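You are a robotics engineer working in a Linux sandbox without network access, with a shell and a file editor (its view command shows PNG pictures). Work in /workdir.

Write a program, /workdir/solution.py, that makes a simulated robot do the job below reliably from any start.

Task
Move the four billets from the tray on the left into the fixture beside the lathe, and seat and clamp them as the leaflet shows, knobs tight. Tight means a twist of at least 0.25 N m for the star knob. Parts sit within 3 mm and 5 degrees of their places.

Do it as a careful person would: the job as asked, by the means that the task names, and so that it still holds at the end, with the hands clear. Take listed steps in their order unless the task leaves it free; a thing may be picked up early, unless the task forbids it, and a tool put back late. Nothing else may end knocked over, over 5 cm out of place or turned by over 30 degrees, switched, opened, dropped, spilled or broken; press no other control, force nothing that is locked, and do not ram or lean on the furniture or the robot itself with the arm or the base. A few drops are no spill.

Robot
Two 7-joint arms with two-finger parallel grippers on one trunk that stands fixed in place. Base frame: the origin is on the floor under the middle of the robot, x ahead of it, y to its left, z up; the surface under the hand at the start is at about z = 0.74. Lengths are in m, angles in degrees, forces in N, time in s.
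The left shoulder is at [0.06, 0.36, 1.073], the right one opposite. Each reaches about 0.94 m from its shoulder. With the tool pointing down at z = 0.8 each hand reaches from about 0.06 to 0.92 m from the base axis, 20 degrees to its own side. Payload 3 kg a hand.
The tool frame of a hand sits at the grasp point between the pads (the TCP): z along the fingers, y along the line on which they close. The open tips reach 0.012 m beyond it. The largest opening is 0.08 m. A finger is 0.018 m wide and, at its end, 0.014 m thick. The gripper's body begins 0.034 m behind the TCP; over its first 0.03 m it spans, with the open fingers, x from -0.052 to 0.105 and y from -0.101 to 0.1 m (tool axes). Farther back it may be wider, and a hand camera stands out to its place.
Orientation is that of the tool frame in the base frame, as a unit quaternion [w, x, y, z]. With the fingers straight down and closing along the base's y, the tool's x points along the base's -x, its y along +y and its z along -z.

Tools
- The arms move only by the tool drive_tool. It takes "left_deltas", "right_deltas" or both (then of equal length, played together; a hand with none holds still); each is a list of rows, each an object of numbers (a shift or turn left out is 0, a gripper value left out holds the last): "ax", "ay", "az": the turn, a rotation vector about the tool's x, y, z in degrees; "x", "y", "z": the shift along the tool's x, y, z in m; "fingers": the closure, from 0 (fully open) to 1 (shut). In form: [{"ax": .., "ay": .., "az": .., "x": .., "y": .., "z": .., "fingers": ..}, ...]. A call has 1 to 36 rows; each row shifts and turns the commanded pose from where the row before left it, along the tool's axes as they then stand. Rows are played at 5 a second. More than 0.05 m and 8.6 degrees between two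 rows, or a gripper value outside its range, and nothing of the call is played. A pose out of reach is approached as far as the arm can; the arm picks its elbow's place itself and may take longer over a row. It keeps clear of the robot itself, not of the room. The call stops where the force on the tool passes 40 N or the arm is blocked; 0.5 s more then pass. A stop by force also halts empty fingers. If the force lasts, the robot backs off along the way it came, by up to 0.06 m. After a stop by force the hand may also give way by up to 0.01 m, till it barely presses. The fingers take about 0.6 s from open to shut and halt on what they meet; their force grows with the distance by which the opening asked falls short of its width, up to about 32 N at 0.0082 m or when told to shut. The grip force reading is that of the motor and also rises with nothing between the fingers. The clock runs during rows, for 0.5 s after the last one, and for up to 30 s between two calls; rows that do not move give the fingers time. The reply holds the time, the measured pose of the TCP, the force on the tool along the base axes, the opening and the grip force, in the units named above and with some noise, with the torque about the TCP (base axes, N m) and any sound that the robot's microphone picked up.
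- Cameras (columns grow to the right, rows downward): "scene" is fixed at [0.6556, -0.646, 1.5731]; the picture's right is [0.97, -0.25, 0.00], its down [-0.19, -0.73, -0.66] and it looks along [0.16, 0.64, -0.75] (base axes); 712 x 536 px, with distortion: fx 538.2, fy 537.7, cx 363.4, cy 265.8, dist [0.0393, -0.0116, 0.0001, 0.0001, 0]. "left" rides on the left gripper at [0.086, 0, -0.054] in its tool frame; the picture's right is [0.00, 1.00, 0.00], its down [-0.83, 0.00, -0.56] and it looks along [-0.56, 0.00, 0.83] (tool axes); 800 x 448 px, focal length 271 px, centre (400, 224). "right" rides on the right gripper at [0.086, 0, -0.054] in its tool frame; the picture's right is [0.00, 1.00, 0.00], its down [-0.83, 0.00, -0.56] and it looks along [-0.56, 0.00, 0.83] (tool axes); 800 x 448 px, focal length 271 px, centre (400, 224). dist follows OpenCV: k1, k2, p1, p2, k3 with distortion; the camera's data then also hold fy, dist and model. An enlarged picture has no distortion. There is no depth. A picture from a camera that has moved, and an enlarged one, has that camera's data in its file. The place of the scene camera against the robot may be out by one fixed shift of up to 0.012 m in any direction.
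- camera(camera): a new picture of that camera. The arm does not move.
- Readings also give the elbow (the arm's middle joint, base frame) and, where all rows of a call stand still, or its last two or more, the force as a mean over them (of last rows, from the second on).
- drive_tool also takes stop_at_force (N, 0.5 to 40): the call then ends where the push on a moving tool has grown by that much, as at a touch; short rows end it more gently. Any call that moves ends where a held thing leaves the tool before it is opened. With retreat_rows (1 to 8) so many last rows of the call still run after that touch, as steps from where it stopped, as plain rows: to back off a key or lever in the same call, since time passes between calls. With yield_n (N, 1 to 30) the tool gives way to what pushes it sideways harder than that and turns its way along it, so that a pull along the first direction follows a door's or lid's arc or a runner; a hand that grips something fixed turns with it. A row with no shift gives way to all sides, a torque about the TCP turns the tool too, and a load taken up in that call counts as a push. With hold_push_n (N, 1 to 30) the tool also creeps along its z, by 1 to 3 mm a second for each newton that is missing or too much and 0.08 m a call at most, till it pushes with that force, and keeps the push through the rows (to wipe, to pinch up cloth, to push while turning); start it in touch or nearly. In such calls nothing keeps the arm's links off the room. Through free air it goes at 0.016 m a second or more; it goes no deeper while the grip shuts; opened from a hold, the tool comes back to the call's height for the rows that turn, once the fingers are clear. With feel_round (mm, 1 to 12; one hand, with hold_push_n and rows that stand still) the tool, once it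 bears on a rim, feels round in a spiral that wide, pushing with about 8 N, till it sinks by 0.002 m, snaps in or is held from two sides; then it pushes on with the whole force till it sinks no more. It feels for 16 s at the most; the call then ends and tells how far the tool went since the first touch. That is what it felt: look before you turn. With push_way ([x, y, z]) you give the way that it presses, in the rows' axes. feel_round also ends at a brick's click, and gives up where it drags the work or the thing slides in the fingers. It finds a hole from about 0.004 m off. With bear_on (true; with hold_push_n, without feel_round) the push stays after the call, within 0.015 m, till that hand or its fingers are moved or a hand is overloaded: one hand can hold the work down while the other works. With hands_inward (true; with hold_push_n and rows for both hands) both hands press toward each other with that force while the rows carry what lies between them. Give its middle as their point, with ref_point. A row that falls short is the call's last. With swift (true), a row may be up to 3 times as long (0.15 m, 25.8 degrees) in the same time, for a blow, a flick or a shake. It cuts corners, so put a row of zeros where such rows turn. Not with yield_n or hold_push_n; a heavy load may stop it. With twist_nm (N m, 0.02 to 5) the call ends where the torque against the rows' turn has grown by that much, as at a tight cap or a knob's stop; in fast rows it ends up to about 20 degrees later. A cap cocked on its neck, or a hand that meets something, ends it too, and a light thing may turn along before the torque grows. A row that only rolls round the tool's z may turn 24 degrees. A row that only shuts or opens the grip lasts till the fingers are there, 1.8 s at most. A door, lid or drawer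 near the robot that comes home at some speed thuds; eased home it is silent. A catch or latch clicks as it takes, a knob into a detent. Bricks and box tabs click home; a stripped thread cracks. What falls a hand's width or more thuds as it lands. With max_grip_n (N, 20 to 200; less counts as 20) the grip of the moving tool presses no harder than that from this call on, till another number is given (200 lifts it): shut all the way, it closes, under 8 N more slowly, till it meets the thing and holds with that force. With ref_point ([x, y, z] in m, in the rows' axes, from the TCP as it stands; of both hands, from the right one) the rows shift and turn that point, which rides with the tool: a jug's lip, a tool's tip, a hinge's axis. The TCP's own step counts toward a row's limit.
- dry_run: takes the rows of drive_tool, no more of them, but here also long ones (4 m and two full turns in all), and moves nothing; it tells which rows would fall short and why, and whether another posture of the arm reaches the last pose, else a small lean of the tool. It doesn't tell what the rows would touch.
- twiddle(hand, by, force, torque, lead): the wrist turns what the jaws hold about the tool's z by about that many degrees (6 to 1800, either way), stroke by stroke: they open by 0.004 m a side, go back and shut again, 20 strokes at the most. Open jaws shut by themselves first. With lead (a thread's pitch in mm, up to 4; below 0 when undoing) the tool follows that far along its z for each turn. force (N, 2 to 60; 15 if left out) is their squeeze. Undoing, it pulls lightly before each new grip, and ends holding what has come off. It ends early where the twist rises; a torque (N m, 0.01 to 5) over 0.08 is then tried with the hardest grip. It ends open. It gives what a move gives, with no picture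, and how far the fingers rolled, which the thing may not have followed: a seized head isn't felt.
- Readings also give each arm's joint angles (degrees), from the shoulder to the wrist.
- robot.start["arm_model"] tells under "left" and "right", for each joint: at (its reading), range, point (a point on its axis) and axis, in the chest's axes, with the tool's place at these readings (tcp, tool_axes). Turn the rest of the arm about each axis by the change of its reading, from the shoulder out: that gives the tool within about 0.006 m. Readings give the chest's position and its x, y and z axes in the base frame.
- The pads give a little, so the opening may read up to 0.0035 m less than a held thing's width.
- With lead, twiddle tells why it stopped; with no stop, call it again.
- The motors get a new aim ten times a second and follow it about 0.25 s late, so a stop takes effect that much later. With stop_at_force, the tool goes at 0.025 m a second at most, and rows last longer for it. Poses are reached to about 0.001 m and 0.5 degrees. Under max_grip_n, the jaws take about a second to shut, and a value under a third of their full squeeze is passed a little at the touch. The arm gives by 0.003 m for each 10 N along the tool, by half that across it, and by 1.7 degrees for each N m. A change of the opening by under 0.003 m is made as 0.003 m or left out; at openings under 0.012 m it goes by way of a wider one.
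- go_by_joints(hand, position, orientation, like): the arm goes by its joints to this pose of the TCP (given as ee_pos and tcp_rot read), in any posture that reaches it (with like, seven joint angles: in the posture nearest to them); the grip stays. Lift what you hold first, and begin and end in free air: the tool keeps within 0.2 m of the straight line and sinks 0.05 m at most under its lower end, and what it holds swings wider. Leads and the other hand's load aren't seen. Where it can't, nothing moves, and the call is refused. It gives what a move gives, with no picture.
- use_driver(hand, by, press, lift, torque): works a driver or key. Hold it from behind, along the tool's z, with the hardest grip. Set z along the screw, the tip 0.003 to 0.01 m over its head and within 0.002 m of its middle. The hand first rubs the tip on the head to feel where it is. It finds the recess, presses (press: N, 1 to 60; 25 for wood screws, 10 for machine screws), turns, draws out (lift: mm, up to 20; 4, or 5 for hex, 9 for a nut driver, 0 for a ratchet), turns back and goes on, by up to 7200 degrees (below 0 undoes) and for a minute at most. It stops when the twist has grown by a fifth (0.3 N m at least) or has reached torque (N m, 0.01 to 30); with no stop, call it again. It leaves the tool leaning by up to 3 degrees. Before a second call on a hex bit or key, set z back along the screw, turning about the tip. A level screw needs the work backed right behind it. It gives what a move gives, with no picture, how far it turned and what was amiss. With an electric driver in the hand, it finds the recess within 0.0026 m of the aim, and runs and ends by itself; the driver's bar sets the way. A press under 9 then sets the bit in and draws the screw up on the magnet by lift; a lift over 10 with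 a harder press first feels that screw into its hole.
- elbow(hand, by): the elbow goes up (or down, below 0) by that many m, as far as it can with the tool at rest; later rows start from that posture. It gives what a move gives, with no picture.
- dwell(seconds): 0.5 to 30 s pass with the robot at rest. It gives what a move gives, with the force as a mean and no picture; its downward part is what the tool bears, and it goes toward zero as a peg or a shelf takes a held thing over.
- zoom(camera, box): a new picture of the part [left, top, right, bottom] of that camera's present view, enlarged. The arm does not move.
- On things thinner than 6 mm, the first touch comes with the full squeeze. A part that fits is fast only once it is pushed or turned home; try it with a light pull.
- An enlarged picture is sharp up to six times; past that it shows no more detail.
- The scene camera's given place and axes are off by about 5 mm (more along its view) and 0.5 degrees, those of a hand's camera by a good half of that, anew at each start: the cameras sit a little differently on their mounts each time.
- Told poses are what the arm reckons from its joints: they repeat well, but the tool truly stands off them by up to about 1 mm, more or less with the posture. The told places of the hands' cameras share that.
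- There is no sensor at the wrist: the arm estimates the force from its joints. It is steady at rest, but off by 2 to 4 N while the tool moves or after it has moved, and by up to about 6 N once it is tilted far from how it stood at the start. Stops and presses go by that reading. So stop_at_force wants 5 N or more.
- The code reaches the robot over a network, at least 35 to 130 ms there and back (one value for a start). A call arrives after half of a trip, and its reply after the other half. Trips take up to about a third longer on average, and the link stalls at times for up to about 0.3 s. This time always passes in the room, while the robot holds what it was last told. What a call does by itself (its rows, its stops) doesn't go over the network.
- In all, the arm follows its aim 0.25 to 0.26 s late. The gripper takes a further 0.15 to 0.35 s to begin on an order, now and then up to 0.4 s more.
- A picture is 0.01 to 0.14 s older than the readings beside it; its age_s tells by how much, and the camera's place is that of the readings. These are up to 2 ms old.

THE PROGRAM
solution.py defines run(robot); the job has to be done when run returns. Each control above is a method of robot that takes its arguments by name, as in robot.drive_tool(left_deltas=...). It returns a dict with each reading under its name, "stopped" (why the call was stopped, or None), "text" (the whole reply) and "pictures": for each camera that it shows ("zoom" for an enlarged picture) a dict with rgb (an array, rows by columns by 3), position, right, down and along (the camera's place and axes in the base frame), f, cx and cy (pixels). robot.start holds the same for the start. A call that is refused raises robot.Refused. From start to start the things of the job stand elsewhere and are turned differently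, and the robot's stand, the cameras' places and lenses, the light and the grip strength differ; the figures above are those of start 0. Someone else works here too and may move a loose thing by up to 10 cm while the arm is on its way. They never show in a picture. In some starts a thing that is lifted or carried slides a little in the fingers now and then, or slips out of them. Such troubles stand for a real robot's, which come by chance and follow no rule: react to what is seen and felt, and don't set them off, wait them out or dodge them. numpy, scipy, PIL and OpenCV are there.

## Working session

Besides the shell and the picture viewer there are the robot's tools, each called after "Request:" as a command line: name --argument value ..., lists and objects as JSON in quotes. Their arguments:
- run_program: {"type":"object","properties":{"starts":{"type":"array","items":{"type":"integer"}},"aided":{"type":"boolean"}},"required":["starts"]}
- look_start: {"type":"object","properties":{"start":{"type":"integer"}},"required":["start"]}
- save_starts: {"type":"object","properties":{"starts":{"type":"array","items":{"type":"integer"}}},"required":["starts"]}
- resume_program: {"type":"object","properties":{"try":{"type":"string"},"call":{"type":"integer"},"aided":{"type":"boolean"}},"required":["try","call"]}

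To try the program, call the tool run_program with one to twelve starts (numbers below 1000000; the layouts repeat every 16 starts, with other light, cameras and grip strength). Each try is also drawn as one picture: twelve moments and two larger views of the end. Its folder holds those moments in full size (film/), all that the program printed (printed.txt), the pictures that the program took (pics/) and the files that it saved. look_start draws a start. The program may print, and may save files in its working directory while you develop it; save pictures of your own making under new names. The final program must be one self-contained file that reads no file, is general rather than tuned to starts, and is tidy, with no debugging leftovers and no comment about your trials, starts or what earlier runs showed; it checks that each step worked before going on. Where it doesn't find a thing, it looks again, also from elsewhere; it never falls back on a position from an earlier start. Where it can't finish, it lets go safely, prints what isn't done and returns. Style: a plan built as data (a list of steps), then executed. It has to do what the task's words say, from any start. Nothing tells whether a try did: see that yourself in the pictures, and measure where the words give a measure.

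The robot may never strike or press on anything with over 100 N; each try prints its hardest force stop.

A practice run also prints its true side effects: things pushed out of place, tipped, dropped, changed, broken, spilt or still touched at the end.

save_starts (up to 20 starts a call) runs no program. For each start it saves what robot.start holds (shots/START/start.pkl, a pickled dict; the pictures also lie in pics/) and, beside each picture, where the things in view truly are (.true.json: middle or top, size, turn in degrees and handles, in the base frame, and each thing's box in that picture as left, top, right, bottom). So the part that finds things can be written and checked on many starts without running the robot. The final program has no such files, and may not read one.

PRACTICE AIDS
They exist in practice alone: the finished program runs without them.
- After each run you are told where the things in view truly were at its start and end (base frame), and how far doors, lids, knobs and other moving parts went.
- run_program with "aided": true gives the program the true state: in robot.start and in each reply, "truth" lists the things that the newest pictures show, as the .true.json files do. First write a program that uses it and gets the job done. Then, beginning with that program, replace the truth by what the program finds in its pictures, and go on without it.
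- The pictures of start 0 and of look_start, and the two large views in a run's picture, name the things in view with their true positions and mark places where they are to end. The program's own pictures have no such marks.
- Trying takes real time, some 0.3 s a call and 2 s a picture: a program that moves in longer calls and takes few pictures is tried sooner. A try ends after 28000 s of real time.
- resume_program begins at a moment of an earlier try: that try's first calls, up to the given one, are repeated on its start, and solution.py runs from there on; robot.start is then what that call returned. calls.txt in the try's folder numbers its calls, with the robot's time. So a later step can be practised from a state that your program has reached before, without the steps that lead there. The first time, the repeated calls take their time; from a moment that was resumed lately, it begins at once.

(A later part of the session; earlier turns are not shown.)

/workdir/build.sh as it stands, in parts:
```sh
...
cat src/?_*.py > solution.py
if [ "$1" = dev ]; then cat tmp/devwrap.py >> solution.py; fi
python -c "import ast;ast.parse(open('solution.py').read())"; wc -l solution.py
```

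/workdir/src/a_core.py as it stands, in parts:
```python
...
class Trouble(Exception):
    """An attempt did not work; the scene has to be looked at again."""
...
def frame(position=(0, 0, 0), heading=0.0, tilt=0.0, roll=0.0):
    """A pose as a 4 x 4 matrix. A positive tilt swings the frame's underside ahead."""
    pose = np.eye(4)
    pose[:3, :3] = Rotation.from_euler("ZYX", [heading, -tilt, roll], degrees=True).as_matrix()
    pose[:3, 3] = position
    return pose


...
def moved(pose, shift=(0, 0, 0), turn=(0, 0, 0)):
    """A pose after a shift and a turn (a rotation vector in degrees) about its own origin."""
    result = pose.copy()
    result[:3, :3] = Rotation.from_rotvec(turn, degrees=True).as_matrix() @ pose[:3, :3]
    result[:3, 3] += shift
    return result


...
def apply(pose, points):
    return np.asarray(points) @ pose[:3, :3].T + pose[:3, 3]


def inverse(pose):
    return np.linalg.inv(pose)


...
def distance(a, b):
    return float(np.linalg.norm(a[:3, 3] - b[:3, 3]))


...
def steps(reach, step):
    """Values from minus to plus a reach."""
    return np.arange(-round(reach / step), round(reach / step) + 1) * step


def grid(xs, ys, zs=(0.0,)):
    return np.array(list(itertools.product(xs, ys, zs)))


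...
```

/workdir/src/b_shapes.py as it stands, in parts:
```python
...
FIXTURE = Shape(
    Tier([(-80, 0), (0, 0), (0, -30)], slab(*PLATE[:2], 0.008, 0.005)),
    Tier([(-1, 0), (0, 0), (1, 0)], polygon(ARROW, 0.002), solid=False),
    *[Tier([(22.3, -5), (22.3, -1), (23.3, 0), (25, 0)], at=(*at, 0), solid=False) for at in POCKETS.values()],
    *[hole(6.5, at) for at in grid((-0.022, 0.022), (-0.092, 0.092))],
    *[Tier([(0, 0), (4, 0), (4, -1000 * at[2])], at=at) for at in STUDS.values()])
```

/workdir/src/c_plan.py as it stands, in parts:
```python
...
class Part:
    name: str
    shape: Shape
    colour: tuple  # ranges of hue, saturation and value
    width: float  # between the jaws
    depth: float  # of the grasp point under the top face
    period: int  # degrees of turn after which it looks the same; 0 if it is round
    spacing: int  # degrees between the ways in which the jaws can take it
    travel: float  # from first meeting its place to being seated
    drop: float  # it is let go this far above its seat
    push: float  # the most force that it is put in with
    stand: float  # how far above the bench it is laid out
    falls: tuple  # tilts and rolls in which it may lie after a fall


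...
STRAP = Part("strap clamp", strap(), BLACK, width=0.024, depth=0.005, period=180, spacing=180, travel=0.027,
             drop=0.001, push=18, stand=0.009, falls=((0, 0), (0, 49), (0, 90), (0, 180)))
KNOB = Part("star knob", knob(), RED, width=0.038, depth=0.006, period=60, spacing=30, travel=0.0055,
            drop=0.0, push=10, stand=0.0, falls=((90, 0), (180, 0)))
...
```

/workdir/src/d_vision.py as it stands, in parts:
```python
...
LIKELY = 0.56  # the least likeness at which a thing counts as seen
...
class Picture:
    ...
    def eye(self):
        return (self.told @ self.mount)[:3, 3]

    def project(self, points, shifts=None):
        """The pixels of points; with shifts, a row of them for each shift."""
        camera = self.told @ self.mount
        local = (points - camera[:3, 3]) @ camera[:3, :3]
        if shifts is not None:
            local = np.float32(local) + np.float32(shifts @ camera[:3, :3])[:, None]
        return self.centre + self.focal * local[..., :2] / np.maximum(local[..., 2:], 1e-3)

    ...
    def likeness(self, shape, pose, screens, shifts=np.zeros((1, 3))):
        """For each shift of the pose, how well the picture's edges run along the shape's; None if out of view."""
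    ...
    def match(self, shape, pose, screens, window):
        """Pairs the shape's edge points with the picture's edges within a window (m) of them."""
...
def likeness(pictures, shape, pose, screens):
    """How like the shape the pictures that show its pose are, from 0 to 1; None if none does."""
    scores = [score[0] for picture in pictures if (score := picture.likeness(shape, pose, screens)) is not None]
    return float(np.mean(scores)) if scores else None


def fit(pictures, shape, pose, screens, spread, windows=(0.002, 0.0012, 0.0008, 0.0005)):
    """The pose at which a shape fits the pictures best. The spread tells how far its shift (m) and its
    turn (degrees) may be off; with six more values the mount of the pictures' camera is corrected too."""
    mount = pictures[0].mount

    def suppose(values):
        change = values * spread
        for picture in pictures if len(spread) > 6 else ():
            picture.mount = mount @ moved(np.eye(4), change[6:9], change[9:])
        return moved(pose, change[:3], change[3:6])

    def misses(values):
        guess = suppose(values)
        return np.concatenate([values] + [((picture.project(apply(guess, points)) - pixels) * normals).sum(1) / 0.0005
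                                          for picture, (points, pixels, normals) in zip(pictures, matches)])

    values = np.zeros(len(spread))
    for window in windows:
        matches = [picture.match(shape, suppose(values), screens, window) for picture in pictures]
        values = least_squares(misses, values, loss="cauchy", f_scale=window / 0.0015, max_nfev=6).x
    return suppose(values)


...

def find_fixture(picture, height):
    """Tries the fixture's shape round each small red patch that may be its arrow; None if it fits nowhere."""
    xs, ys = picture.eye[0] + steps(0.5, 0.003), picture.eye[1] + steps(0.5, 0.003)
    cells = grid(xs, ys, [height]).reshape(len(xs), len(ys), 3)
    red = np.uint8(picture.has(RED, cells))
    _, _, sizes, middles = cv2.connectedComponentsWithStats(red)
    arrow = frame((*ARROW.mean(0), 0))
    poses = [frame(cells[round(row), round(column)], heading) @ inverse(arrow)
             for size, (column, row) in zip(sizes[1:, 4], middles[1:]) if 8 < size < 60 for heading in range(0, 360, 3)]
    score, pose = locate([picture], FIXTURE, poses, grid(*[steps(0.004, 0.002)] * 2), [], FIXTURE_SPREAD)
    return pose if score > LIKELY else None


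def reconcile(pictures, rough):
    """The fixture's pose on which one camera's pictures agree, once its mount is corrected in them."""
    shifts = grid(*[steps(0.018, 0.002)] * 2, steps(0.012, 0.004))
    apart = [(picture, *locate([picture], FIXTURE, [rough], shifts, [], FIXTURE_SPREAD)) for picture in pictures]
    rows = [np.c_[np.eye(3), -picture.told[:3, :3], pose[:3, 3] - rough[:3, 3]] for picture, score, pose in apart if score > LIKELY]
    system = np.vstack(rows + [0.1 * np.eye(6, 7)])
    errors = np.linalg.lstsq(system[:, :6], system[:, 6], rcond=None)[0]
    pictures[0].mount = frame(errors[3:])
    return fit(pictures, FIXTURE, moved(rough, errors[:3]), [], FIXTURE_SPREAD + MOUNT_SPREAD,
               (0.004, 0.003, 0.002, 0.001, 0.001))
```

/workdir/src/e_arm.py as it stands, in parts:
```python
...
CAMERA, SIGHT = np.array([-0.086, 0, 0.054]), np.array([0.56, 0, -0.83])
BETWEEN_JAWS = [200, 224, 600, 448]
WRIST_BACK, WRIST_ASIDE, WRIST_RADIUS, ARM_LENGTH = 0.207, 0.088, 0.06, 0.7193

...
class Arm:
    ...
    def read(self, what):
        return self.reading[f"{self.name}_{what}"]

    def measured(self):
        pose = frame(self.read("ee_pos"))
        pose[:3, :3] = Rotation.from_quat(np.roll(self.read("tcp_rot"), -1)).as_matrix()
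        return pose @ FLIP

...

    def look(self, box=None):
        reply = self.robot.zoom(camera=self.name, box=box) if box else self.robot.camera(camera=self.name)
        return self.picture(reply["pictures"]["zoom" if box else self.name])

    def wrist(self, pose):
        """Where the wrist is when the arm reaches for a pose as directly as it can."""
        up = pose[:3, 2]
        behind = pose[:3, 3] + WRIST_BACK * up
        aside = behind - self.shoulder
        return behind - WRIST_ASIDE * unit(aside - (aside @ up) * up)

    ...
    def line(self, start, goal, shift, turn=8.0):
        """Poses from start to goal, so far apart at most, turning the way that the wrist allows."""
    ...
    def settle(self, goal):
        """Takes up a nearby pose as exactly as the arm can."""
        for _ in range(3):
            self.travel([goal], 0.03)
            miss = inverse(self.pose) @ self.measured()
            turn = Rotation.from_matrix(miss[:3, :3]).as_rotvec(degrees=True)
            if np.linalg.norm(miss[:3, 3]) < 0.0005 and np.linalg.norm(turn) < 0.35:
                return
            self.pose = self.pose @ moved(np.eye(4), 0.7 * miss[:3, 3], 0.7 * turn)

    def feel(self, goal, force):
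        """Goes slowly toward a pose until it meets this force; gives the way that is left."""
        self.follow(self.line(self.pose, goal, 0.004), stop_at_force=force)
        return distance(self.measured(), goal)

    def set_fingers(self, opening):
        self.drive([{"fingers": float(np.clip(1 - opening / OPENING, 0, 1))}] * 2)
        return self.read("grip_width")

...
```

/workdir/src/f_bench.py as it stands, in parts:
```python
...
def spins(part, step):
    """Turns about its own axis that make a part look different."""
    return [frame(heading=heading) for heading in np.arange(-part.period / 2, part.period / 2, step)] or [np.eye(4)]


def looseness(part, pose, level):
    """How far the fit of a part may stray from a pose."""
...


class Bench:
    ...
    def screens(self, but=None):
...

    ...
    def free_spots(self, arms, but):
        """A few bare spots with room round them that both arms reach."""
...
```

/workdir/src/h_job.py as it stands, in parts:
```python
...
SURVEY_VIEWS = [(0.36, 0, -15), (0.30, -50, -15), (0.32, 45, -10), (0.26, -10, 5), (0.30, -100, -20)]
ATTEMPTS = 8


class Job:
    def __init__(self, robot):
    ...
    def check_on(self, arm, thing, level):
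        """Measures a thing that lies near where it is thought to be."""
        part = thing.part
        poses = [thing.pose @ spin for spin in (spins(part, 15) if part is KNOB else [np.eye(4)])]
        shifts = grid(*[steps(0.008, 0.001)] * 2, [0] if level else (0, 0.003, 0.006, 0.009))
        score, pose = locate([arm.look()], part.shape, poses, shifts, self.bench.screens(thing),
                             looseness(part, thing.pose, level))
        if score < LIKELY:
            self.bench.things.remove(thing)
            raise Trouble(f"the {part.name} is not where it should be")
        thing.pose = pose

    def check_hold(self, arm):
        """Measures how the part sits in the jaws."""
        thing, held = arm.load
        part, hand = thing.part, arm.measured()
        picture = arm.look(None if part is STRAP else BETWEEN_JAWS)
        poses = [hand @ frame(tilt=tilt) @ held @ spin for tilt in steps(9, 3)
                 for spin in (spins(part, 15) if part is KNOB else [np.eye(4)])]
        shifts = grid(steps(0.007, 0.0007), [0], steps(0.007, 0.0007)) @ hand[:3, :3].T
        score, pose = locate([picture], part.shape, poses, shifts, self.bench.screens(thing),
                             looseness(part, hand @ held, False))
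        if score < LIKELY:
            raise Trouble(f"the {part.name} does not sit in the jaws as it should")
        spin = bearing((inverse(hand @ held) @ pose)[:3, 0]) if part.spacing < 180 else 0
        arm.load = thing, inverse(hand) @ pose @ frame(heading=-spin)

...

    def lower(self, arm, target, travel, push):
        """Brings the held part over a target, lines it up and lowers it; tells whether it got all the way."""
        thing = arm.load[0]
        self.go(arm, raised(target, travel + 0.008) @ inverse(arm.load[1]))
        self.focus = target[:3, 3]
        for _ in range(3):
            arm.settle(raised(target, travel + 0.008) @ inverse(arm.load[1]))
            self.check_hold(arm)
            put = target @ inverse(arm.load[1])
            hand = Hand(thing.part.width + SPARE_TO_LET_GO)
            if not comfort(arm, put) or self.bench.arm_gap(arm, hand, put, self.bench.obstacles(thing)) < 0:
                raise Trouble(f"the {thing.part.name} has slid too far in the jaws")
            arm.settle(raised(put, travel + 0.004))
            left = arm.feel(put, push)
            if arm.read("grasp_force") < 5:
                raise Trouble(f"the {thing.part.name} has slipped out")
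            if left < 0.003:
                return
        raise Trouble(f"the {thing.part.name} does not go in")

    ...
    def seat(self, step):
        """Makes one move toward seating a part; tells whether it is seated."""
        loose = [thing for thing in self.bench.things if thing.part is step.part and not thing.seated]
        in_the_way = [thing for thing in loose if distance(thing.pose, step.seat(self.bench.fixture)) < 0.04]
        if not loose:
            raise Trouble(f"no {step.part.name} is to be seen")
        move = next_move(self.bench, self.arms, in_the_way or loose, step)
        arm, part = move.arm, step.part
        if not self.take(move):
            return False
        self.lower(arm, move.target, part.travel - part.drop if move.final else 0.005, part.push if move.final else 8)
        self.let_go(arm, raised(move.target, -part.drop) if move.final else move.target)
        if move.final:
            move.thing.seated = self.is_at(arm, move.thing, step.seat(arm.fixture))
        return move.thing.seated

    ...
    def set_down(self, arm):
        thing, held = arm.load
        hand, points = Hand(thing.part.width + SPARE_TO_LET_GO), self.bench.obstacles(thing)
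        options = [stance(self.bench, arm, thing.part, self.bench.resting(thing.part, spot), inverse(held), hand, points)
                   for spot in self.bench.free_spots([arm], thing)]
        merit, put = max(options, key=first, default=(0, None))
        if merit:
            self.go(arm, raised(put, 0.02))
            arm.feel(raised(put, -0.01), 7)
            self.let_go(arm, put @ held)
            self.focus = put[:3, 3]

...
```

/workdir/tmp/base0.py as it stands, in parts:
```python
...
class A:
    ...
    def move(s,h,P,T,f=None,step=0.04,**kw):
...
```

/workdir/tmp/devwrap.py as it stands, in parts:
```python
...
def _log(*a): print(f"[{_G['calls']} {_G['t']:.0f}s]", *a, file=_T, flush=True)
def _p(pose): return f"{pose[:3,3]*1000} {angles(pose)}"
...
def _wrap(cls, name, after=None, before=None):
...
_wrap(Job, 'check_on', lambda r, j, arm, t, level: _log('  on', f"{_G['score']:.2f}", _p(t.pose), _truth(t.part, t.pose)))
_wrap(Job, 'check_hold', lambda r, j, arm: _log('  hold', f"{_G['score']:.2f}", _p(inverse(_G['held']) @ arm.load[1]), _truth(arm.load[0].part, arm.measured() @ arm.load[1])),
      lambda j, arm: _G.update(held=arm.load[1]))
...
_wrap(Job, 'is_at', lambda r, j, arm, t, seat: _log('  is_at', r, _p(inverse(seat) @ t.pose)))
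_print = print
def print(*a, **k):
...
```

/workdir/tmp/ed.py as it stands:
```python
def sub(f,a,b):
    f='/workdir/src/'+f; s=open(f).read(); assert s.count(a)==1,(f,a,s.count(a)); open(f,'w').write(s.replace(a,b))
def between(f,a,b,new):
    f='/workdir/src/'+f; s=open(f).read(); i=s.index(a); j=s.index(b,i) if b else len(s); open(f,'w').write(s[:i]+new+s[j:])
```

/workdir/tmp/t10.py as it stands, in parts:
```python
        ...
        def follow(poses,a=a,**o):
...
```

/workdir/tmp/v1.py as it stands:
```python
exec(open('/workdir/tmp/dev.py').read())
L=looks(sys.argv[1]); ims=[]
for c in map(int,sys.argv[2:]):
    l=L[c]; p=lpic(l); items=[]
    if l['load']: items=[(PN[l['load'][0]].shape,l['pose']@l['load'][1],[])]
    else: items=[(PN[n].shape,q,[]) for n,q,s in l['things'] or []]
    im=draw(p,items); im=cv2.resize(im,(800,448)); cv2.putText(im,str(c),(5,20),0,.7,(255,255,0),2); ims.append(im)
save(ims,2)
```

View /workdir/tmp/a.png

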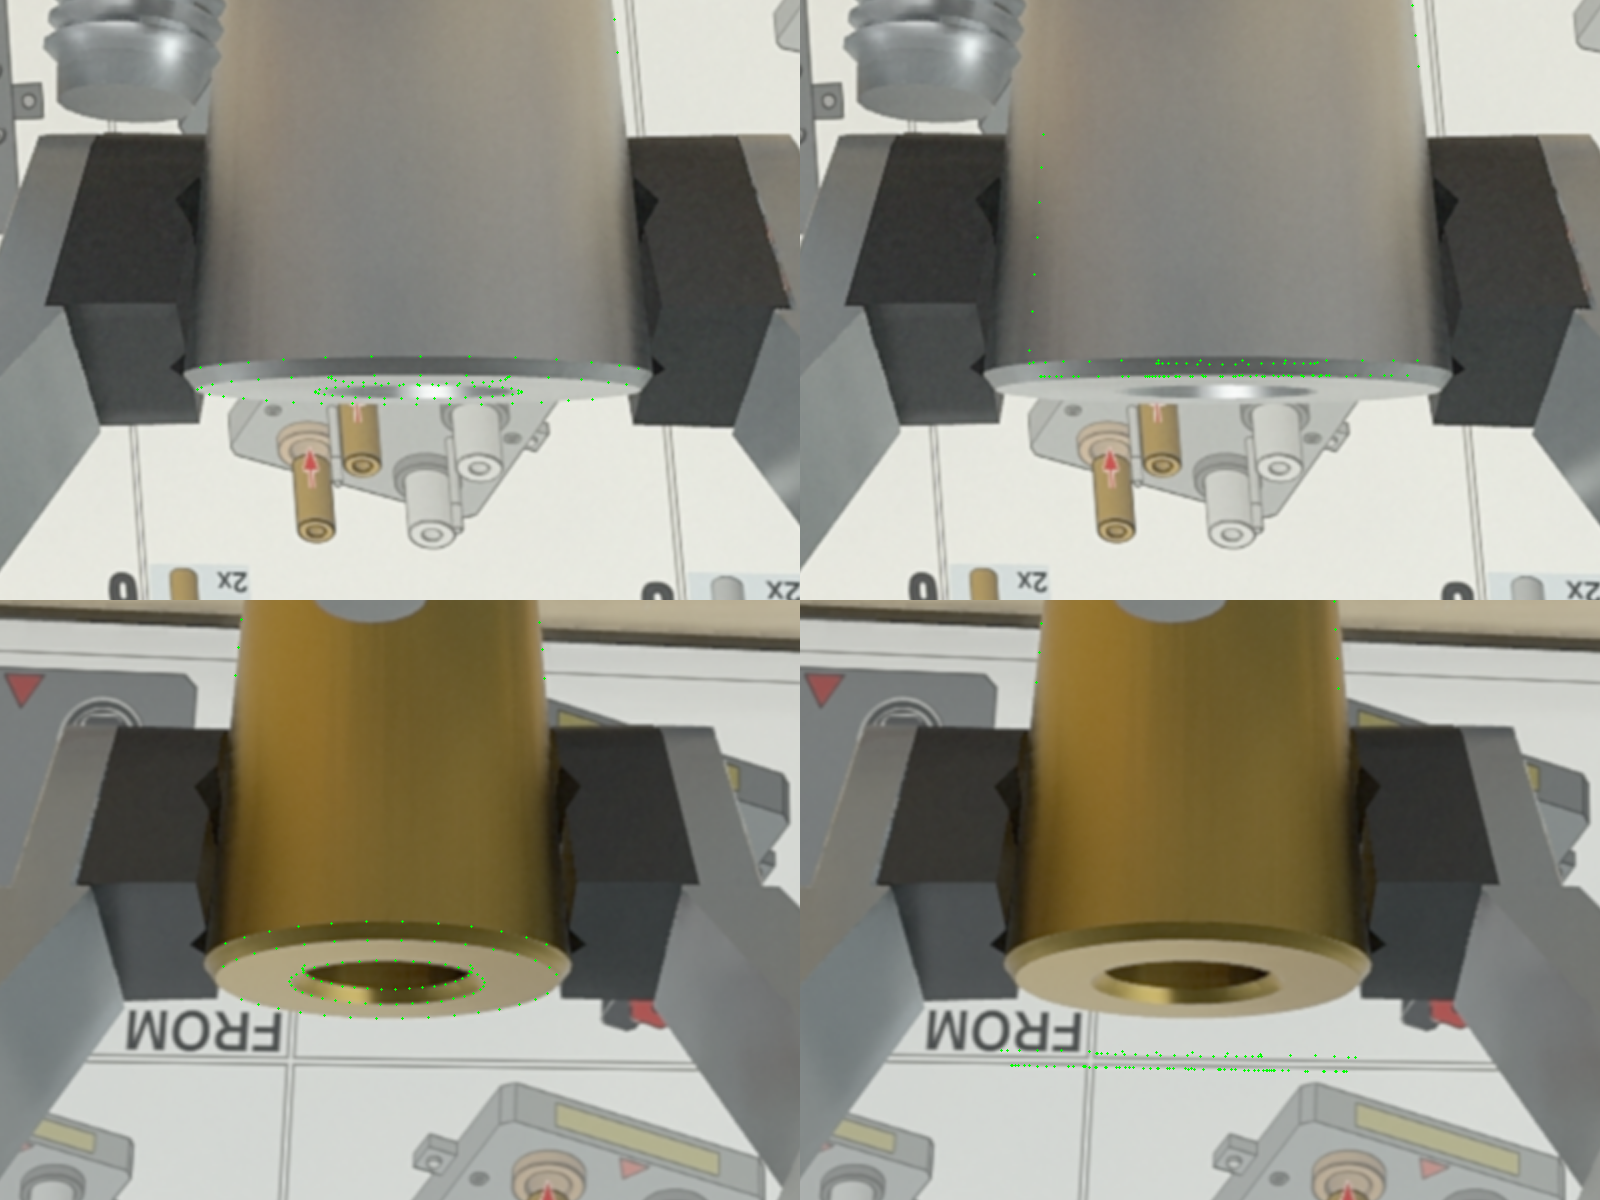

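```bash
cd /workdir && python - <<'EOF'
exec(open('tmp/ed.py').read())
between('d_vision.py','def fit(','def find_fixture','''def fit(pictures, shape, pose, screens, spread, windows=(0.002, 0.0012, 0.0008, 0.0005), axes=np.eye(3)):
    """The pose at which a shape fits the pictures best. The spread tells how far its shift (m) along the axes and its
    turn (degrees) about them may be off; with six more values the mount of the pictures' camera is corrected too."""
    mount = pictures[0].mount

    def suppose(values):
        change = values * spread
        for picture in pictures if len(spread) > 6 else ():
            picture.mount = mount @ moved(np.eye(4), change[6:9], change[9:])
        return moved(pose, axes @ change[:3], axes @ change[3:6])

    def misses(values):
        guess = suppose(values)
        return np.concatenate([values] + [((picture.project(apply(guess, points)) - pixels) * normals).sum(1) / 0.0005
                                          for picture, (points, pixels, normals) in zip(pictures, matches)])

    values = np.zeros(len(spread))
    for window in windows:
        matches = [picture.match(shape, suppose(values), screens, window) for picture in pictures]
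        values = least_squares(misses, values, loss="cauchy", f_scale=window / 0.0015, max_nfev=6).x
    return suppose(values)


def locate(picture, shape, poses, shifts, screens, spread, trust=0.0, axes=np.eye(3)):
    """Tries every shift of every pose and fits the most promising; gives the best likeness and its pose.
    Each metre between a pose and the first one counts as so much less likeness as the trust says."""
    guesses, fits = [], [(0.0, 0.0, None)]
    for pose in poses:
        scores = picture.likeness(shape, pose, screens, shifts @ axes.T)
        if scores is not None:
            scores -= trust * np.linalg.norm(shifts, axis=1)
            guesses.append((scores.max(), moved(pose, axes @ shifts[scores.argmax()])))
    for score, pose in sorted(guesses, key=first, reverse=True)[:3]:
        if score > 0.5 * LIKELY:
            pose = fit([picture], shape, pose, screens, spread, axes=axes)
            score = likeness([picture], shape, pose, screens) or 0.0
            fits.append((score - trust * distance(pose, poses[0]), score, pose))
    return max(fits, key=first)[1:]


''')
sub('d_vision.py','locate([picture], FIXTURE, poses,','locate(picture, FIXTURE, poses,')
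sub('d_vision.py','locate([picture], FIXTURE, [rough]','locate(picture, FIXTURE, [rough]')
sub('h_job.py','''locate([arm.look()], part.shape, poses, shifts, self.bench.screens(thing),
                             looseness(part, thing.pose, level))''','''locate(arm.look(), part.shape, poses, shifts, self.bench.screens(thing),
                             looseness(part, thing.pose, level), TRUST)''')
between('h_job.py','        picture = arm.look(None if part is STRAP','        if score < LIKELY:\n            raise Trouble(f"the {part.name} does not sit','''        poses = [hand @ frame(tilt=tilt) @ held @ spin for tilt in sorted(steps(9, 3), key=abs)
                 for spin in (spins(part, 15) if part is KNOB else [np.eye(4)])]
        shifts = grid(steps(0.007, 0.0007), [0], steps(0.007, 0.0007))
        score, pose = locate(arm.look(), part.shape, poses, shifts, self.bench.screens(thing),
                             HOLD_SPREAD, TRUST, hand[:3, :3])
''')
sub('h_job.py','ATTEMPTS = 8\n','''ATTEMPTS = 8
TRUST = 12
HOLD_SPREAD = [0.003, 0.001, 0.003, 0.2, 4, 2]
''')
between('e_arm.py','    def look(self','    def wrist','''    def look(self):
        return self.picture(self.robot.camera(camera=self.name)["pictures"][self.name])

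''')
sub('e_arm.py','BETWEEN_JAWS = [200, 224, 600, 448]\n','''SPIRAL = [0.0005 * np.sqrt(k) * np.array([np.cos(2.4 * k), np.sin(2.4 * k), 0]) for k in range(24)]
''')
sub('e_arm.py','''    def set_fingers''','''    def ease_down(self, goal):
        """Lowers the hand in short steps and feels round where the held part catches; tells whether it got there."""
        aside = np.zeros(3)
        for pose in self.line(self.pose, goal, 0.0025):
            for probe in SPIRAL:
                if self.follow([moved(pose, aside + probe)]):
                    return False
                if self.measured()[2, 3] < max(pose[2, 3] + 0.0015, goal[2, 3] + 0.0025):
                    aside += probe
                    break
            else:
                return False
        return True

    def set_fingers''')
sub('h_job.py','''            left = arm.feel(put, push)
''','''            there = arm.ease_down(put)
''')
sub('h_job.py','            if left < 0.003:\n','            if there:\n')
sub('h_job.py','def lower(self, arm, target, travel, push):','def lower(self, arm, target, travel):')
sub('h_job.py',' if move.final else 0.005, part.push if move.final else 8)',' if move.final else 0.0)')
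sub('h_job.py','self.bench.free_spots([arm], thing)','self.bench.free_spots(self.arms, thing)')
sub('c_plan.py','    push: float  # the most force that it is put in with\n','')
s=open('src/c_plan.py').read()
import re
s=re.sub(r' push=\d+,','',s); open('src/c_plan.py','w').write(s)
sub('e_arm.py','np.linalg.norm(miss[:3, 3]) < 0.0005 and','np.linalg.norm(miss[:3, 3]) < 0.0004 and')
s=open('tmp/devwrap.py').read()
s=s.replace("_print = print","""def _ease0(arm, goal): _G['c0'] = _G['calls']; _G['n0'] = len(arm.line(arm.pose, goal, 0.0025))
_wrap(Arm, 'ease_down', lambda r, arm, goal: _log('  ease', r, 'probes', _G['calls'] - _G['c0'] - _G['n0'], 'left', (arm.measured()[:3, 3] - goal[:3, 3]) * 1000, 'cmd', (arm.pose[:3, 3] - goal[:3, 3]) * 1000), _ease0)
_print = print""")
s=s.replace("_p(inverse(_G['held']) @ arm.load[1]),","'shift', (arm.load[1] - _G['held'])[:3, 3] * 1000, 'turn', Rotation.from_matrix((arm.load[1] @ inverse(_G['held']))[:3, :3]).as_rotvec(degrees=True),")
open('tmp/devwrap.py','w').write(s)
EOF
./build.sh dev
```

```text
1236 solution.py
```

Request:
run_program --starts '[3,9]' --aided true

```text
start 3: the program ran to its end; ended at 1095 s after 540 calls; force stops 0; side effects: none; picture: runs/022_start3/film.png
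truly, at the start (base frame, m): black seat bush middle [0.63, 0.158, 0.754], turned -83.0 degrees; long aluminium billet middle [0.717, 0.347, 0.781], turned -53.0 degrees; black seat bush middle [0.804, 0.125, 0.754], turned -105.0 degrees; long aluminium billet middle [0.837, 0.33, 0.781], turned -53.0 degrees; strap clamp middle [0.784, -0.31, 0.759], turned -82.0 degrees; bronze seat bush middle [0.605, 0.03, 0.754], turned -116.0 degrees; short brass billet middle [0.769, 0.278, 0.775], turned -53.0 degrees; bronze seat bush middle [0.891, 0.117, 0.754], turned -116.0 degrees; short brass billet middle [0.786, 0.399, 0.775], turned -53.0 degrees; strap clamp middle [0.793, -0.379, 0.759], turned -82.0 degrees; star knob middle [0.616, -0.195, 0.753], turned -95.0 degrees; star knob middle [0.705, -0.248, 0.753], turned -67.0 degrees; blue billet tray middle [0.777, 0.339, 0.75], turned -53.0 degrees; strap rest middle [0.789, -0.345, 0.748], turned -82.0 degrees
truly, at the end (base frame, m): black seat bush middle [0.732, 0.0, 0.766], turned -69.0 degrees; long aluminium billet middle [0.828, 0.0, 0.789], turned -23.0 degrees; black seat bush middle [0.828, 0.0, 0.766], turned -61.0 degrees; long aluminium billet middle [0.732, 0.0, 0.789], turned -54.0 degrees; strap clamp middle [0.78, -0.1, 0.817], turned -90.0 degrees; bronze seat bush middle [0.828, -0.1, 0.766], turned 169.0 degrees; short brass billet middle [0.732, -0.101, 0.782], turned -71.0 degrees; bronze seat bush middle [0.732, -0.101, 0.766], turned -101.0 degrees; short brass billet middle [0.828, -0.101, 0.782], turned -173.0 degrees; strap clamp middle [0.78, 0.0, 0.83], turned -90.0 degrees; star knob middle [0.78, 0.0, 0.854], turned -162.0 degrees; star knob middle [0.78, -0.1, 0.841],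 turned -100.0 degrees; blue billet tray middle [0.777, 0.339, 0.75], turned -53.0 degrees; strap rest middle [0.789, -0.345, 0.748], turned -82.0 degrees
calls 540 pics 55 sim 1095s real 1903s

start 9: the program ran to its end; ended at 682 s after 422 calls; force stops 0; side effects: none; picture: runs/022_start9/film.png
truly, at the start (base frame, m): black seat bush middle [0.627, 0.124, 0.754], turned -103.0 degrees; long aluminium billet middle [0.72, 0.38, 0.781], turned -98.0 degrees; black seat bush middle [0.803, 0.158, 0.754], turned -91.0 degrees; long aluminium billet middle [0.793, 0.283, 0.781], turned -98.0 degrees; strap clamp middle [0.812, -0.282, 0.759], turned -89.0 degrees; bronze seat bush middle [0.716, 0.145, 0.754], turned -58.0 degrees; short brass billet middle [0.708, 0.295, 0.775], turned -98.0 degrees; bronze seat bush middle [0.885, 0.141, 0.754], turned -113.0 degrees; short brass billet middle [0.805, 0.368, 0.775], turned -98.0 degrees; strap clamp middle [0.814, -0.352, 0.759], turned -89.0 degrees; star knob middle [0.625, -0.135, 0.753], turned -108.0 degrees; star knob middle [0.653, -0.243, 0.753], turned -62.0 degrees; blue billet tray middle [0.757, 0.331, 0.75], turned -98.0 degrees; strap rest middle [0.813, -0.317, 0.748], turned -89.0 degrees
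truly, at the end (base frame, m): black seat bush middle [0.731, 0.0, 0.766], turned -78.0 degrees; long aluminium billet middle [0.655, 0.199, 0.758], turned -95.0 degrees; black seat bush middle [0.828, 0.0, 0.766], turned -49.0 degrees; long aluminium billet middle [0.828, 0.0, 0.789], turned 170.0 degrees; strap clamp middle [0.812, -0.282, 0.759], turned -89.0 degrees; bronze seat bush middle [0.828, -0.1, 0.766], turned -103.0 degrees; short brass billet middle [0.708, 0.295, 0.775], turned -98.0 degrees; bronze seat bush middle [0.732, -0.1, 0.766], turned -112.0 degrees; short brass billet middle [0.805, 0.368, 0.775], turned -98.0 degrees; strap clamp middle [0.814, -0.352, 0.759], turned -89.0 degrees; star knob middle [0.625, -0.135, 0.753], turned -108.0 degrees; star knob middle [0.653, -0.243, 0.753], turned -62.0 degrees; blue billet tray middle [0.757, 0.331, 0.75], turned -98.0 degrees
seat the near left black seat bush: the black seat bush is not where it should be
seat the far left long aluminium billet: the long aluminium billet has slid too far in the jaws
seat the far left long aluminium billet: the right arm did not get there: stopped in row 5 (right hand): the held thing left the tool; the commanded pose is now the measured one
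seat the far left long aluminium billet: the long aluminium billet has slid too far in the jaws
seat the near left long aluminium billet: no hand can bring a long aluminium billet to its place
seat the near left long aluminium billet: no hand can bring a long aluminium billet to its place
seat the near left long aluminium billet: no hand can bring a long aluminium billet to its place
seat the near left long aluminium billet: no hand can bring a long aluminium billet to its place
seat the near left long aluminium billet: no hand can bring a long aluminium billet to its place
seat the near left long aluminium billet: no hand can bring a long aluminium billet to its place
seat the near left long aluminium billet: no hand can bring a long aluminium billet to its place
seat the near left long aluminium billet: no hand can bring a long aluminium billet to its place
Stopping: could not seat the near left long aluminium billet
Not done: seat the near left long aluminium billet; seat the far right short brass billet; seat the near right short brass billet; seat the left strap clamp; seat the right strap clamp; seat the left star knob; tighten the left star knob; seat the right star knob; tighten the right star knob
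calls 422 pics 59 sim 682s real 1014s
```

```bash
cd /workdir; cut -c1-190 runs/022_start3/trace.txt | grep -v '\]  \{5,\}' | grep -v 'feel 10\|took True\|## done\|  on 0'
```

```text
[12 17s] cal right [780.4 -49.7 768.6] [-0.  0.  0.] mount [ 1.3 -0.5 -0.9] [0.76, 0.76, 0.79, 0.84, 0.85]
[36 55s] cal left [780.8 -51.  770.7] [-0.2  0.   0. ] mount [-0.6  0.6  4.7] [0.77, 0.76, 0.76, 0.79, 0.85]
[42 67s] stock False missing []
[42 67s] MOVE left black seat bush final 0.06 pick [804.4 124.1 771. ] [-60.  18.   0.] sl 59 put [829.   -1.1 786.7] [-15.2  18.    0. ] sl 7
[58 116s]   hold 0.76 shift [0.5 0.7 0.5] turn [-0.2 -0.1  0.1] err [ 0.2 -0.4  1.4] ttilt 1
[73 128s]   ease True probes 6 left [-0.1  1.2  0.7] cmd [-0.3  1.2  0. ]
[76 131s]   is_at True [ 0.8  0.7 -0.3] [45.  -0.  -0.3]
[76 131s] MOVE left black seat bush final 0.57 pick [630.8 158.  771.1] [-60.   0.   0.] sl 193 put [733.   -0.8 786.7] [-45.2   0.    0. ] sl 39
[94 158s]   hold 0.74 shift [-0.3  1.1 -0.1] turn [ 0.  -0.2 -0. ] err [ 0.7 -0.9  1.5] ttilt 0
[103 166s]   ease True probes 0 left [ 0.2  0.  -0. ] cmd [0. 0. 0.]
[106 169s]   is_at True [ 0.4  0.2 -0.1] [15.  -0.  -0.1]
[106 169s] MOVE right bronze seat bush final 0.12 pick [605.4  29.3 770.9] [75.  8. -0.] sl 149 put [828.4 -99.7 784.6] [-0.  8.  0.] sl 16
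[125 207s]   hold 0.76 shift [ 1.1 -0.5  0.6] turn [ 0.4  0.4 -0.1] err [ 0.3 -0.2 -0.8] ttilt 0
[136 216s]   ease True probes 0 left [ 0.2  0.1 -0.3] cmd [0. 0. 0.]
[139 220s]   is_at True [ 0.1 -0.   0.3] [-75.    0.2   0.1]
[139 220s] MOVE left bronze seat bush final 0.07 pick [890.8 116.2 771.1] [-15.  28.  -0.] sl 10 put [ 732.7 -100.8  786.7] [-0.2 28.   0. ] sl 51
[158 257s]   hold 0.81 shift [ 0.8  0.8 -1.8] turn [-0.3  5.4  0.1] err [ 1.3 -0.7  0.2] ttilt 0
[170 267s]   ease True probes 1 left [-0.2  0.1 -0.5] cmd [-0.4  0.3  0. ]
[173 270s]   is_at True [-0.6  0.4  0.4] [15.  -0.2 -0. ]
[173 270s] MOVE left long aluminium billet final 0.49 pick [718.2 346.8 811.1] [-45.  24.   0.] sl 195 put [829.   -1.1 819.7] [-15.2  24.    0. ] sl 26
[188 294s]   hold 0.88 shift [ 3.5  1.7 -3.4] turn [-0.8  3.8  0.3] err [3.3 0.1 0.5] ttilt 0
[228 326s]   ease True probes 24 left [2.5 0.4 1.9] cmd [3.3 0.  0. ]
[231 330s]   is_at True [-0.   0.6  1.3] [30.  -0.1  0.1]
[231 330s] MOVE left long aluminium billet final 0.9 pick [838.9 329.4 811.2] [-45.   6.  -0.] sl 41 put [733.   -0.8 819.7] [-45.2   6.   -0. ] sl 62
[245 353s]   hold 0.74 shift [ 0.   0.8 -0.3] turn [-0.2  0.4  0. ] err [ 1.  -0.7  0.8] ttilt 0
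[261 366s]   ease True probes 0 left [ 0.  -0.1 -0. ] cmd [0. 0. 0.]
[264 369s]   is_at True [0.3 0.2 1.2] [ 0.  -0.3  0.2]
[264 369s] MOVE left short brass billet relay 1.0 pick [787.2 398.4 798.6] [-45.   0.   0.] sl 76 put [594.8  99.  794.7] [-75.   0.   0.] sl 207
[279 401s]   hold 0.81 shift [-0.5  1.1 -0.1] turn [-0.2  0.1  0. ] err [ 1.9 -0.7  1.7] ttilt 0
[284 406s]   ease True probes 0 left [ 0.1 -0.2  0.7] cmd [0. 0. 0.]
[286 409s] MOVE right short brass billet final 0.74 pick [594.8  99.  794.7] [90. 14.  0.] sl 126 put [828.4 -99.7 804.6] [-0. 14. -0.] sl 35
[305 445s]   hold 0.79 shift [ 1.3 -0.5  0.3] turn [ 0.1  0.3 -0. ] err [ 0.6  0.3 -0.9] ttilt 0
[321 458s]   ease True probes 0 left [ 0.1 -0.9  0.5] cmd [0. 0. 0.]
[324 461s]   is_at True [ 0.1 -0.5  1.4] [-120.     0.1   -0.5]
[324 461s] MOVE left short brass billet final 0.75 pick [770.1 277.8 796.9] [-45.  18.   0.] sl 131 put [ 732.7 -100.8  806.7] [-60.2  18.    0. ] sl 39
[343 496s]   hold 0.82 shift [ 4.5  0.4 -0.3] turn [ 0.6  7.7 -0.5] err [ 0.4 -0.5  2.4] ttilt 0
[386 530s]   ease True probes 27 left [ 1.1 -2.4  2.1] cmd [ 0.1 -3.1  0. ]
[389 534s]   is_at True [-0.1 -0.7  0.9] [-15.   -0.1   0.1]
[389 534s] MOVE right strap clamp final 0.08 pick [ 792.4 -379.1  766.9] [ 7.6 14.   0. ] sl 108 put [780.5   0.3 835.1] [-0. 14. -0.] sl 42
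[406 567s]   hold 0.84 shift [ 0.1 -0.4 -0. ] turn [ 0.   0.1 -0. ] err [ 0.5  0.3 -0.9] ttilt 0
[422 580s]   ease True probes 0 left [-0.3 -0.1 -0.5] cmd [0. 0. 0.]
[425 584s]   is_at True [0.1 0.1 0.4] [ 0.4 -0.1 -0.7]
[425 584s] MOVE right strap clamp final 0.04 pick [ 783.7 -310.   765.3] [ 7.4 26.   0. ] sl 141 put [780.4 -99.7 822.1] [-0. 26.  0.] sl 110
[442 607s]   hold 0.64 shift [ 0.2 -0.5 -0.7] turn [0.  0.3 0. ] err [ 1.1  0.5 -0.3] ttilt 0
[458 620s]   ease True probes 0 left [ 0.5 -0.2  0.2] cmd [0. 0. 0.]
[461 624s]   is_at True [ 0.3 -0.2  0.2] [ 0.2 -0.   0.1]
[461 624s] MOVE right star knob final 0.4 pick [ 615.4 -195.9  762.8] [70.7  1.5 -0. ] sl 220 put [780.5   0.3 867.1] [30.   1.5 -0. ] sl 7
[477 648s]   hold 0.82 shift [ 1.  -0.6  0.2] turn [-0.   0.3  0. ] err [ 0.2  0.3 -1. ] ttilt 0
[482 652s]   ease True probes 0 left [-0.  -0.1  1.6] cmd [0. 0. 0.]
[485 655s]   is_at True [-0.2 -0.4  1.3] [-30.3   0.3  -0.5]
[494 722s]   twiddle 720 0.45 False [779.8  -0.2 868.1] [29.3  1.7 -0.3] 
[495 781s]   twiddle 720 0.45 False [780.    0.5 864.8] [28.4  2.  -0.4] 
[496 842s]   twiddle 720 0.45 False [777.6  -0.6 863.8] [27.   1.9 -0.3] 
[497 856s]    stop twiddle the twist at the wrist rose to the torque asked for
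[497 856s]   twiddle 720 0.45 True [777.5   0.4 863.5] [3.9 1.8 0.1] 
[499 858s]   is_at True [-0.2 -0.3  0.9] [ 2.7 -0.2 -0.2]
[499 858s] MOVE right star knob final 0.99 pick [ 704.1 -248.7  763.1] [68.5  0.   0. ] sl 144 put [780.4 -99.7 854.6] [60.  0.  0.] sl 41
[516 881s]   hold 0.83 shift [ 0.4 -0.7 -0.8] turn [-0. -0. -0.] err [ 0.6  0.9 -1.2] ttilt 1
[523 888s]   ease True probes 0 left [ 0.2 -0.   1.1] cmd [0. 0. 0.]
[526 891s]   is_at True [ 0.2 -0.4  0.8] [29.9 -0.   0.1]
[532 955s]   twiddle 720 0.45 False [779.7 -99.5 853. ] [59.3 -0.1 -0.7] 
[533 1014s]   twiddle 720 0.45 False [780.2 -99.  850.8] [58.3 -0.2 -0.7] 
[534 1072s]   twiddle 720 0.45 False [779.9 -99.2 846.9] [57.6 -0.1 -0.6] 
[535 1085s]    stop twiddle the twist at the wrist rose to the torque asked for
[535 1085s]   twiddle 720 0.45 True [780.  -99.3 846.7] [35.3 -0.1 -0.1] 
[537 1087s]   is_at True [-0.3 -0.3  1. ] [ 4.8 -0.4 -0.3]
```

```bash
cd /workdir && cut -c1-190 runs/022_start9/trace.txt | grep -v '\]  \{5,\}' | grep -v 'feel 10\|## done' | head -80
```

```text
[12 18s] cal right [780.4 -50.9 769.5] [0.1 0.  0. ] mount [-1.   2.7  1.3] [0.77, 0.78, 0.78, 0.84, 0.83]
[36 56s] cal left [780.7 -51.  770. ] [0.2 0.  0. ] mount [ 0.7  2.6 -4.4] [0.77, 0.77, 0.76, 0.76, 0.84]
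[42 68s] stock False missing []
[42 68s] MOVE left black seat bush final 0.06 pick [803.3 156.7 769.8] [-60.  18.   0.] sl 67 put [828.5  -0.8 786. ] [-14.8  18.    0. ] sl 7
[46 97s]   on 0.74 [804.  156.5 768.8] [0. 0. 0.] err [ 1.  -1.5  0.8] ttilt 0
[53 106s]   took True 0.051 36.5
[59 114s]   hold 0.71 shift [-1.1  0.  -5.4] turn [-0.3  1.4  0.1] err [ 1.8 -0.6  0.4] ttilt 1
[70 123s]   ease True probes 0 left [ 0.6 -0.2  0.5] cmd [0. 0. 0.]
[73 126s]   on 0.77 [829.5  -1.1 780.1] [45.2 -0.4 -0.5] err [ 1.5 -1.2  0.1] ttilt 0
[73 126s]   is_at True [ 0.9 -0.2  0.1] [45.  -0.4 -0.5]
[73 126s] MOVE left black seat bush final 0.57 pick [627.6 122.3 770.3] [-75.   0.   0.] sl 183 put [732.5  -1.1 786. ] [-44.8   0.    0. ] sl 39
[78 136s] ## seat the near left black seat bush: the black seat bush is not where it should be (score 0.00)
[87 152s] stock True missing []
[87 152s] MOVE left black seat bush final 0.57 pick [627.6  22.1 768.5] [-75.   0.   0.] sl 138 put [732.5  -1.1 786. ] [-44.8   0.    0. ] sl 39
[91 162s]   on 0.78 [627.5  23.  768.6] [0. 0. 0.] err [ 0.5 -1.   0.6] ttilt 0
[97 170s]   took True 0.0508 37.0
[103 178s]   hold 0.61 shift [0.5 0.3 0.6] turn [-0.   0.4 -0. ] err [ 1.  -0.9  0.6] ttilt 0
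[114 187s]   ease True probes 0 left [ 0.  -0.   0.2] cmd [0. 0. 0.]
[117 190s]   on 0.75 [732.6  -1.1 780.4] [30.2  0.1  0. ] err [ 1.6 -1.1  0.4] ttilt 0
[117 190s]   is_at True [ 0.1 -0.   0.4] [30.   0.1  0. ]
[117 190s] MOVE right bronze seat bush final 0.15 pick [715.5 143.6 770. ] [45. 16.  0.] sl 22 put [ 828.5 -100.8  785.5] [ 0.1 16.   0. ] sl 38
[123 208s]   on 0.81 [716.4 144.2 768.4] [0. 0. 0.] err [ 0.4 -0.8  0.4] ttilt 0
[128 215s]   took True 0.051 37.2
[132 225s]   hold 0.73 shift [ 0.9 -0.5  0.2] turn [-0.3  0.2  0.1] err [ 0.2 -0.1  0.9] ttilt 0
[143 234s]   ease True probes 0 left [ 0.3 -0.2  0.5] cmd [0. 0. 0.]
[146 238s]   on 0.81 [ 828.7 -101.   780.4] [-44.9   0.1   0.1] err [ 0.8 -1.   0.4] ttilt 0
[146 238s]   is_at True [ 0.3 -0.3  0.9] [-45.    0.1   0.1]
[146 238s] MOVE left bronze seat bush final 0.12 pick [885.2 140.4 769.6] [180. -44.  -0.] sl 36 put [ 732.8 -101.1  786. ] [-179.8  -44.     0. ] sl 68
[152 256s]   on 0.87 [885.  140.4 767.6] [0. 0. 0.] err [-0.  -0.6 -0.4] ttilt 0
[156 263s]   took True 0.0516 36.9
[161 272s]   hold 0.90 shift [-0.2  0.8  0.3] turn [-0.   0.3 -0. ] err [ 0.  -0.8  0.4] ttilt 0
[172 282s]   ease True probes 0 left [-0.5 -0.1  0.5] cmd [0. 0. 0.]
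[175 285s]   on 0.89 [ 732.2 -101.   780.8] [0.1 2.8 0.1] err [ 0.9 -1.   0.8] ttilt 0
[175 285s]   is_at True [-0.6  0.1  0.7] [-0.   2.8  0.1]
[175 285s] MOVE left long aluminium billet final 0.49 pick [720.4 379.4 810.6] [-45.  24.   0.] sl 190 put [828.5  -0.8 819. ] [-14.8  24.    0. ] sl 26
[179 295s]   on 0.72 [721.3 379.6 820.2] [0. 0. 0.] err [ 1.3 -0.4  1.7] ttilt 0
[185 304s]   took True 0.0354 37.0
[191 313s]   hold 0.84 shift [ 8.3  1.3 -7.5] turn [-1.2  7.3  0.3] err [ 5.9 -1.2 -2.4] ttilt 0
[191 313s] ## seat the far left long aluminium billet: the long aluminium billet has slid too far in the jaws (score 0.84)
[195 323s]    stop drive_tool stopped in row 7 (left hand): the force on the tool changed by as much as was asked; the commanded pose now lies on the row's line, as far along as th
[195 323s]   feel 7 left [ 0.6 -0.2 10.5] F [ 0.  -0.9  2.5]
[206 342s] stock True missing []
[206 342s] MOVE right long aluminium billet final 0.52 pick [612.7 201.  807. ] [90. 22. -0.] sl 63 put [828.3  -0.8 818.5] [15.1 22.  -0. ] sl 23
[212 358s]   on 0.88 [613.  201.2 815.7] [-15.   0.  -0.] err [ 0.  -0.8  1.2] ttilt 0
[217 365s]   took True 0.0357 36.9
[218 367s]    stop drive_tool stopped in row 5 (right hand): the held thing left the tool; the commanded pose is now the measured one
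[218 367s] ## seat the far left long aluminium billet: the right arm did not get there: stopped in row 5 (right hand): the held thing left the tool; the commanded pose is now the measured on
[221 372s]   feel 7 left [-0.2 -0.2 -0.3] F [-0.3 -0.9  0.3]
[232 395s] stock True missing []
[232 395s] MOVE left long aluminium billet final 0.49 pick [793.6 281.8 810.9] [-45.  24.   0.] sl 121 put [828.5  -0.8 819. ] [-14.8  24.    0. ] sl 26
[236 407s]   on 0.71 [793.7 281.7 820.1] [0. 0. 0.] err [ 0.7 -1.3  1.6] ttilt 0
[243 417s]   took True 0.0354 37.3
[248 423s]   hold 0.83 shift [ 6.1  1.  -5. ] turn [-1.1  7.   0.2] err [ 4.2 -0.5 -0.2] ttilt 0
[248 423s] ## seat the far left long aluminium billet: the long aluminium billet has slid too far in the jaws (score 0.83)
[252 433s]    stop drive_tool stopped in row 7 (left hand): the force on the tool changed by as much as was asked; the commanded pose now lies on the row's line, as far along as th
[252 433s]   feel 7 left [ 0.1 -1.3 11.8] F [-2.4  0.   3.4]
[263 454s] stock True missing []
[263 454s] MOVE right long aluminium billet final 0.52 pick [612.7  33.  807. ] [75. 22.  0.] sl 175 put [828.3  -0.8 818.5] [15.1 22.  -0. ] sl 23
[269 473s]   on 0.89 [613.7  30.5 815.6] [-30.  -0.   0.] err [-0.3 -1.5  1.1] ttilt 0
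[276 483s]   took True 0.0357 37.2
[282 492s]   hold 0.78 shift [ 0.9 -0.  -1.7] turn [ 0.6  9.6 -0.4] err [-5.8 -1.2 -0.3] ttilt 0
[310 514s]   ease False probes 13 left [-0.2  0.  26.5] cmd [ 0.5 -2.3 24.6]
[314 518s]   hold 0.80 shift [ 3.  -0.2  1.9] turn [-0.9 -5.3  0.5] err [-0.2 -0.4  1.9] ttilt 10
[353 548s]   ease True probes 23 left [0.9 1.3 2.4] cmd [0.8 2.6 0. ]
[356 552s]   on 0.78 [828.4  -0.3 827.1] [-89.9   0.3  -0.2] err [ 0.3 -0.5  0.6] ttilt 0
[356 552s]   is_at True [0.1 0.5 1.6] [-90.    0.3  -0.2]
[356 552s] ## seat the near left long aluminium billet: no hand can bring a long aluminium billet to its place (score 0.78)
[365 573s] stock True missing []
[365 573s] ## seat the near left long aluminium billet: no hand can bring a long aluminium billet to its place (score 0.78)
[374 589s] stock True missing []
[374 589s] ## seat the near left long aluminium billet: no hand can bring a long aluminium billet to its place (score 0.78)
[383 606s] stock True missing []
[383 606s] ## seat the near left long aluminium billet: no hand can bring a long aluminium billet to its place (score 0.78)
[392 625s] stock True missing []
[392 625s] ## seat the near left long aluminium billet: no hand can bring a long aluminium billet to its place (score 0.78)
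[401 640s] stock True missing []
[401 640s] ## seat the near left long aluminium billet: no hand can bring a long aluminium billet to its place (score 0.78)
[410 660s] stock True missing []
[410 660s] ## seat the near left long aluminium billet: no hand can bring a long aluminium billet to its place (score 0.78)
[419 675s] stock True missing []
```

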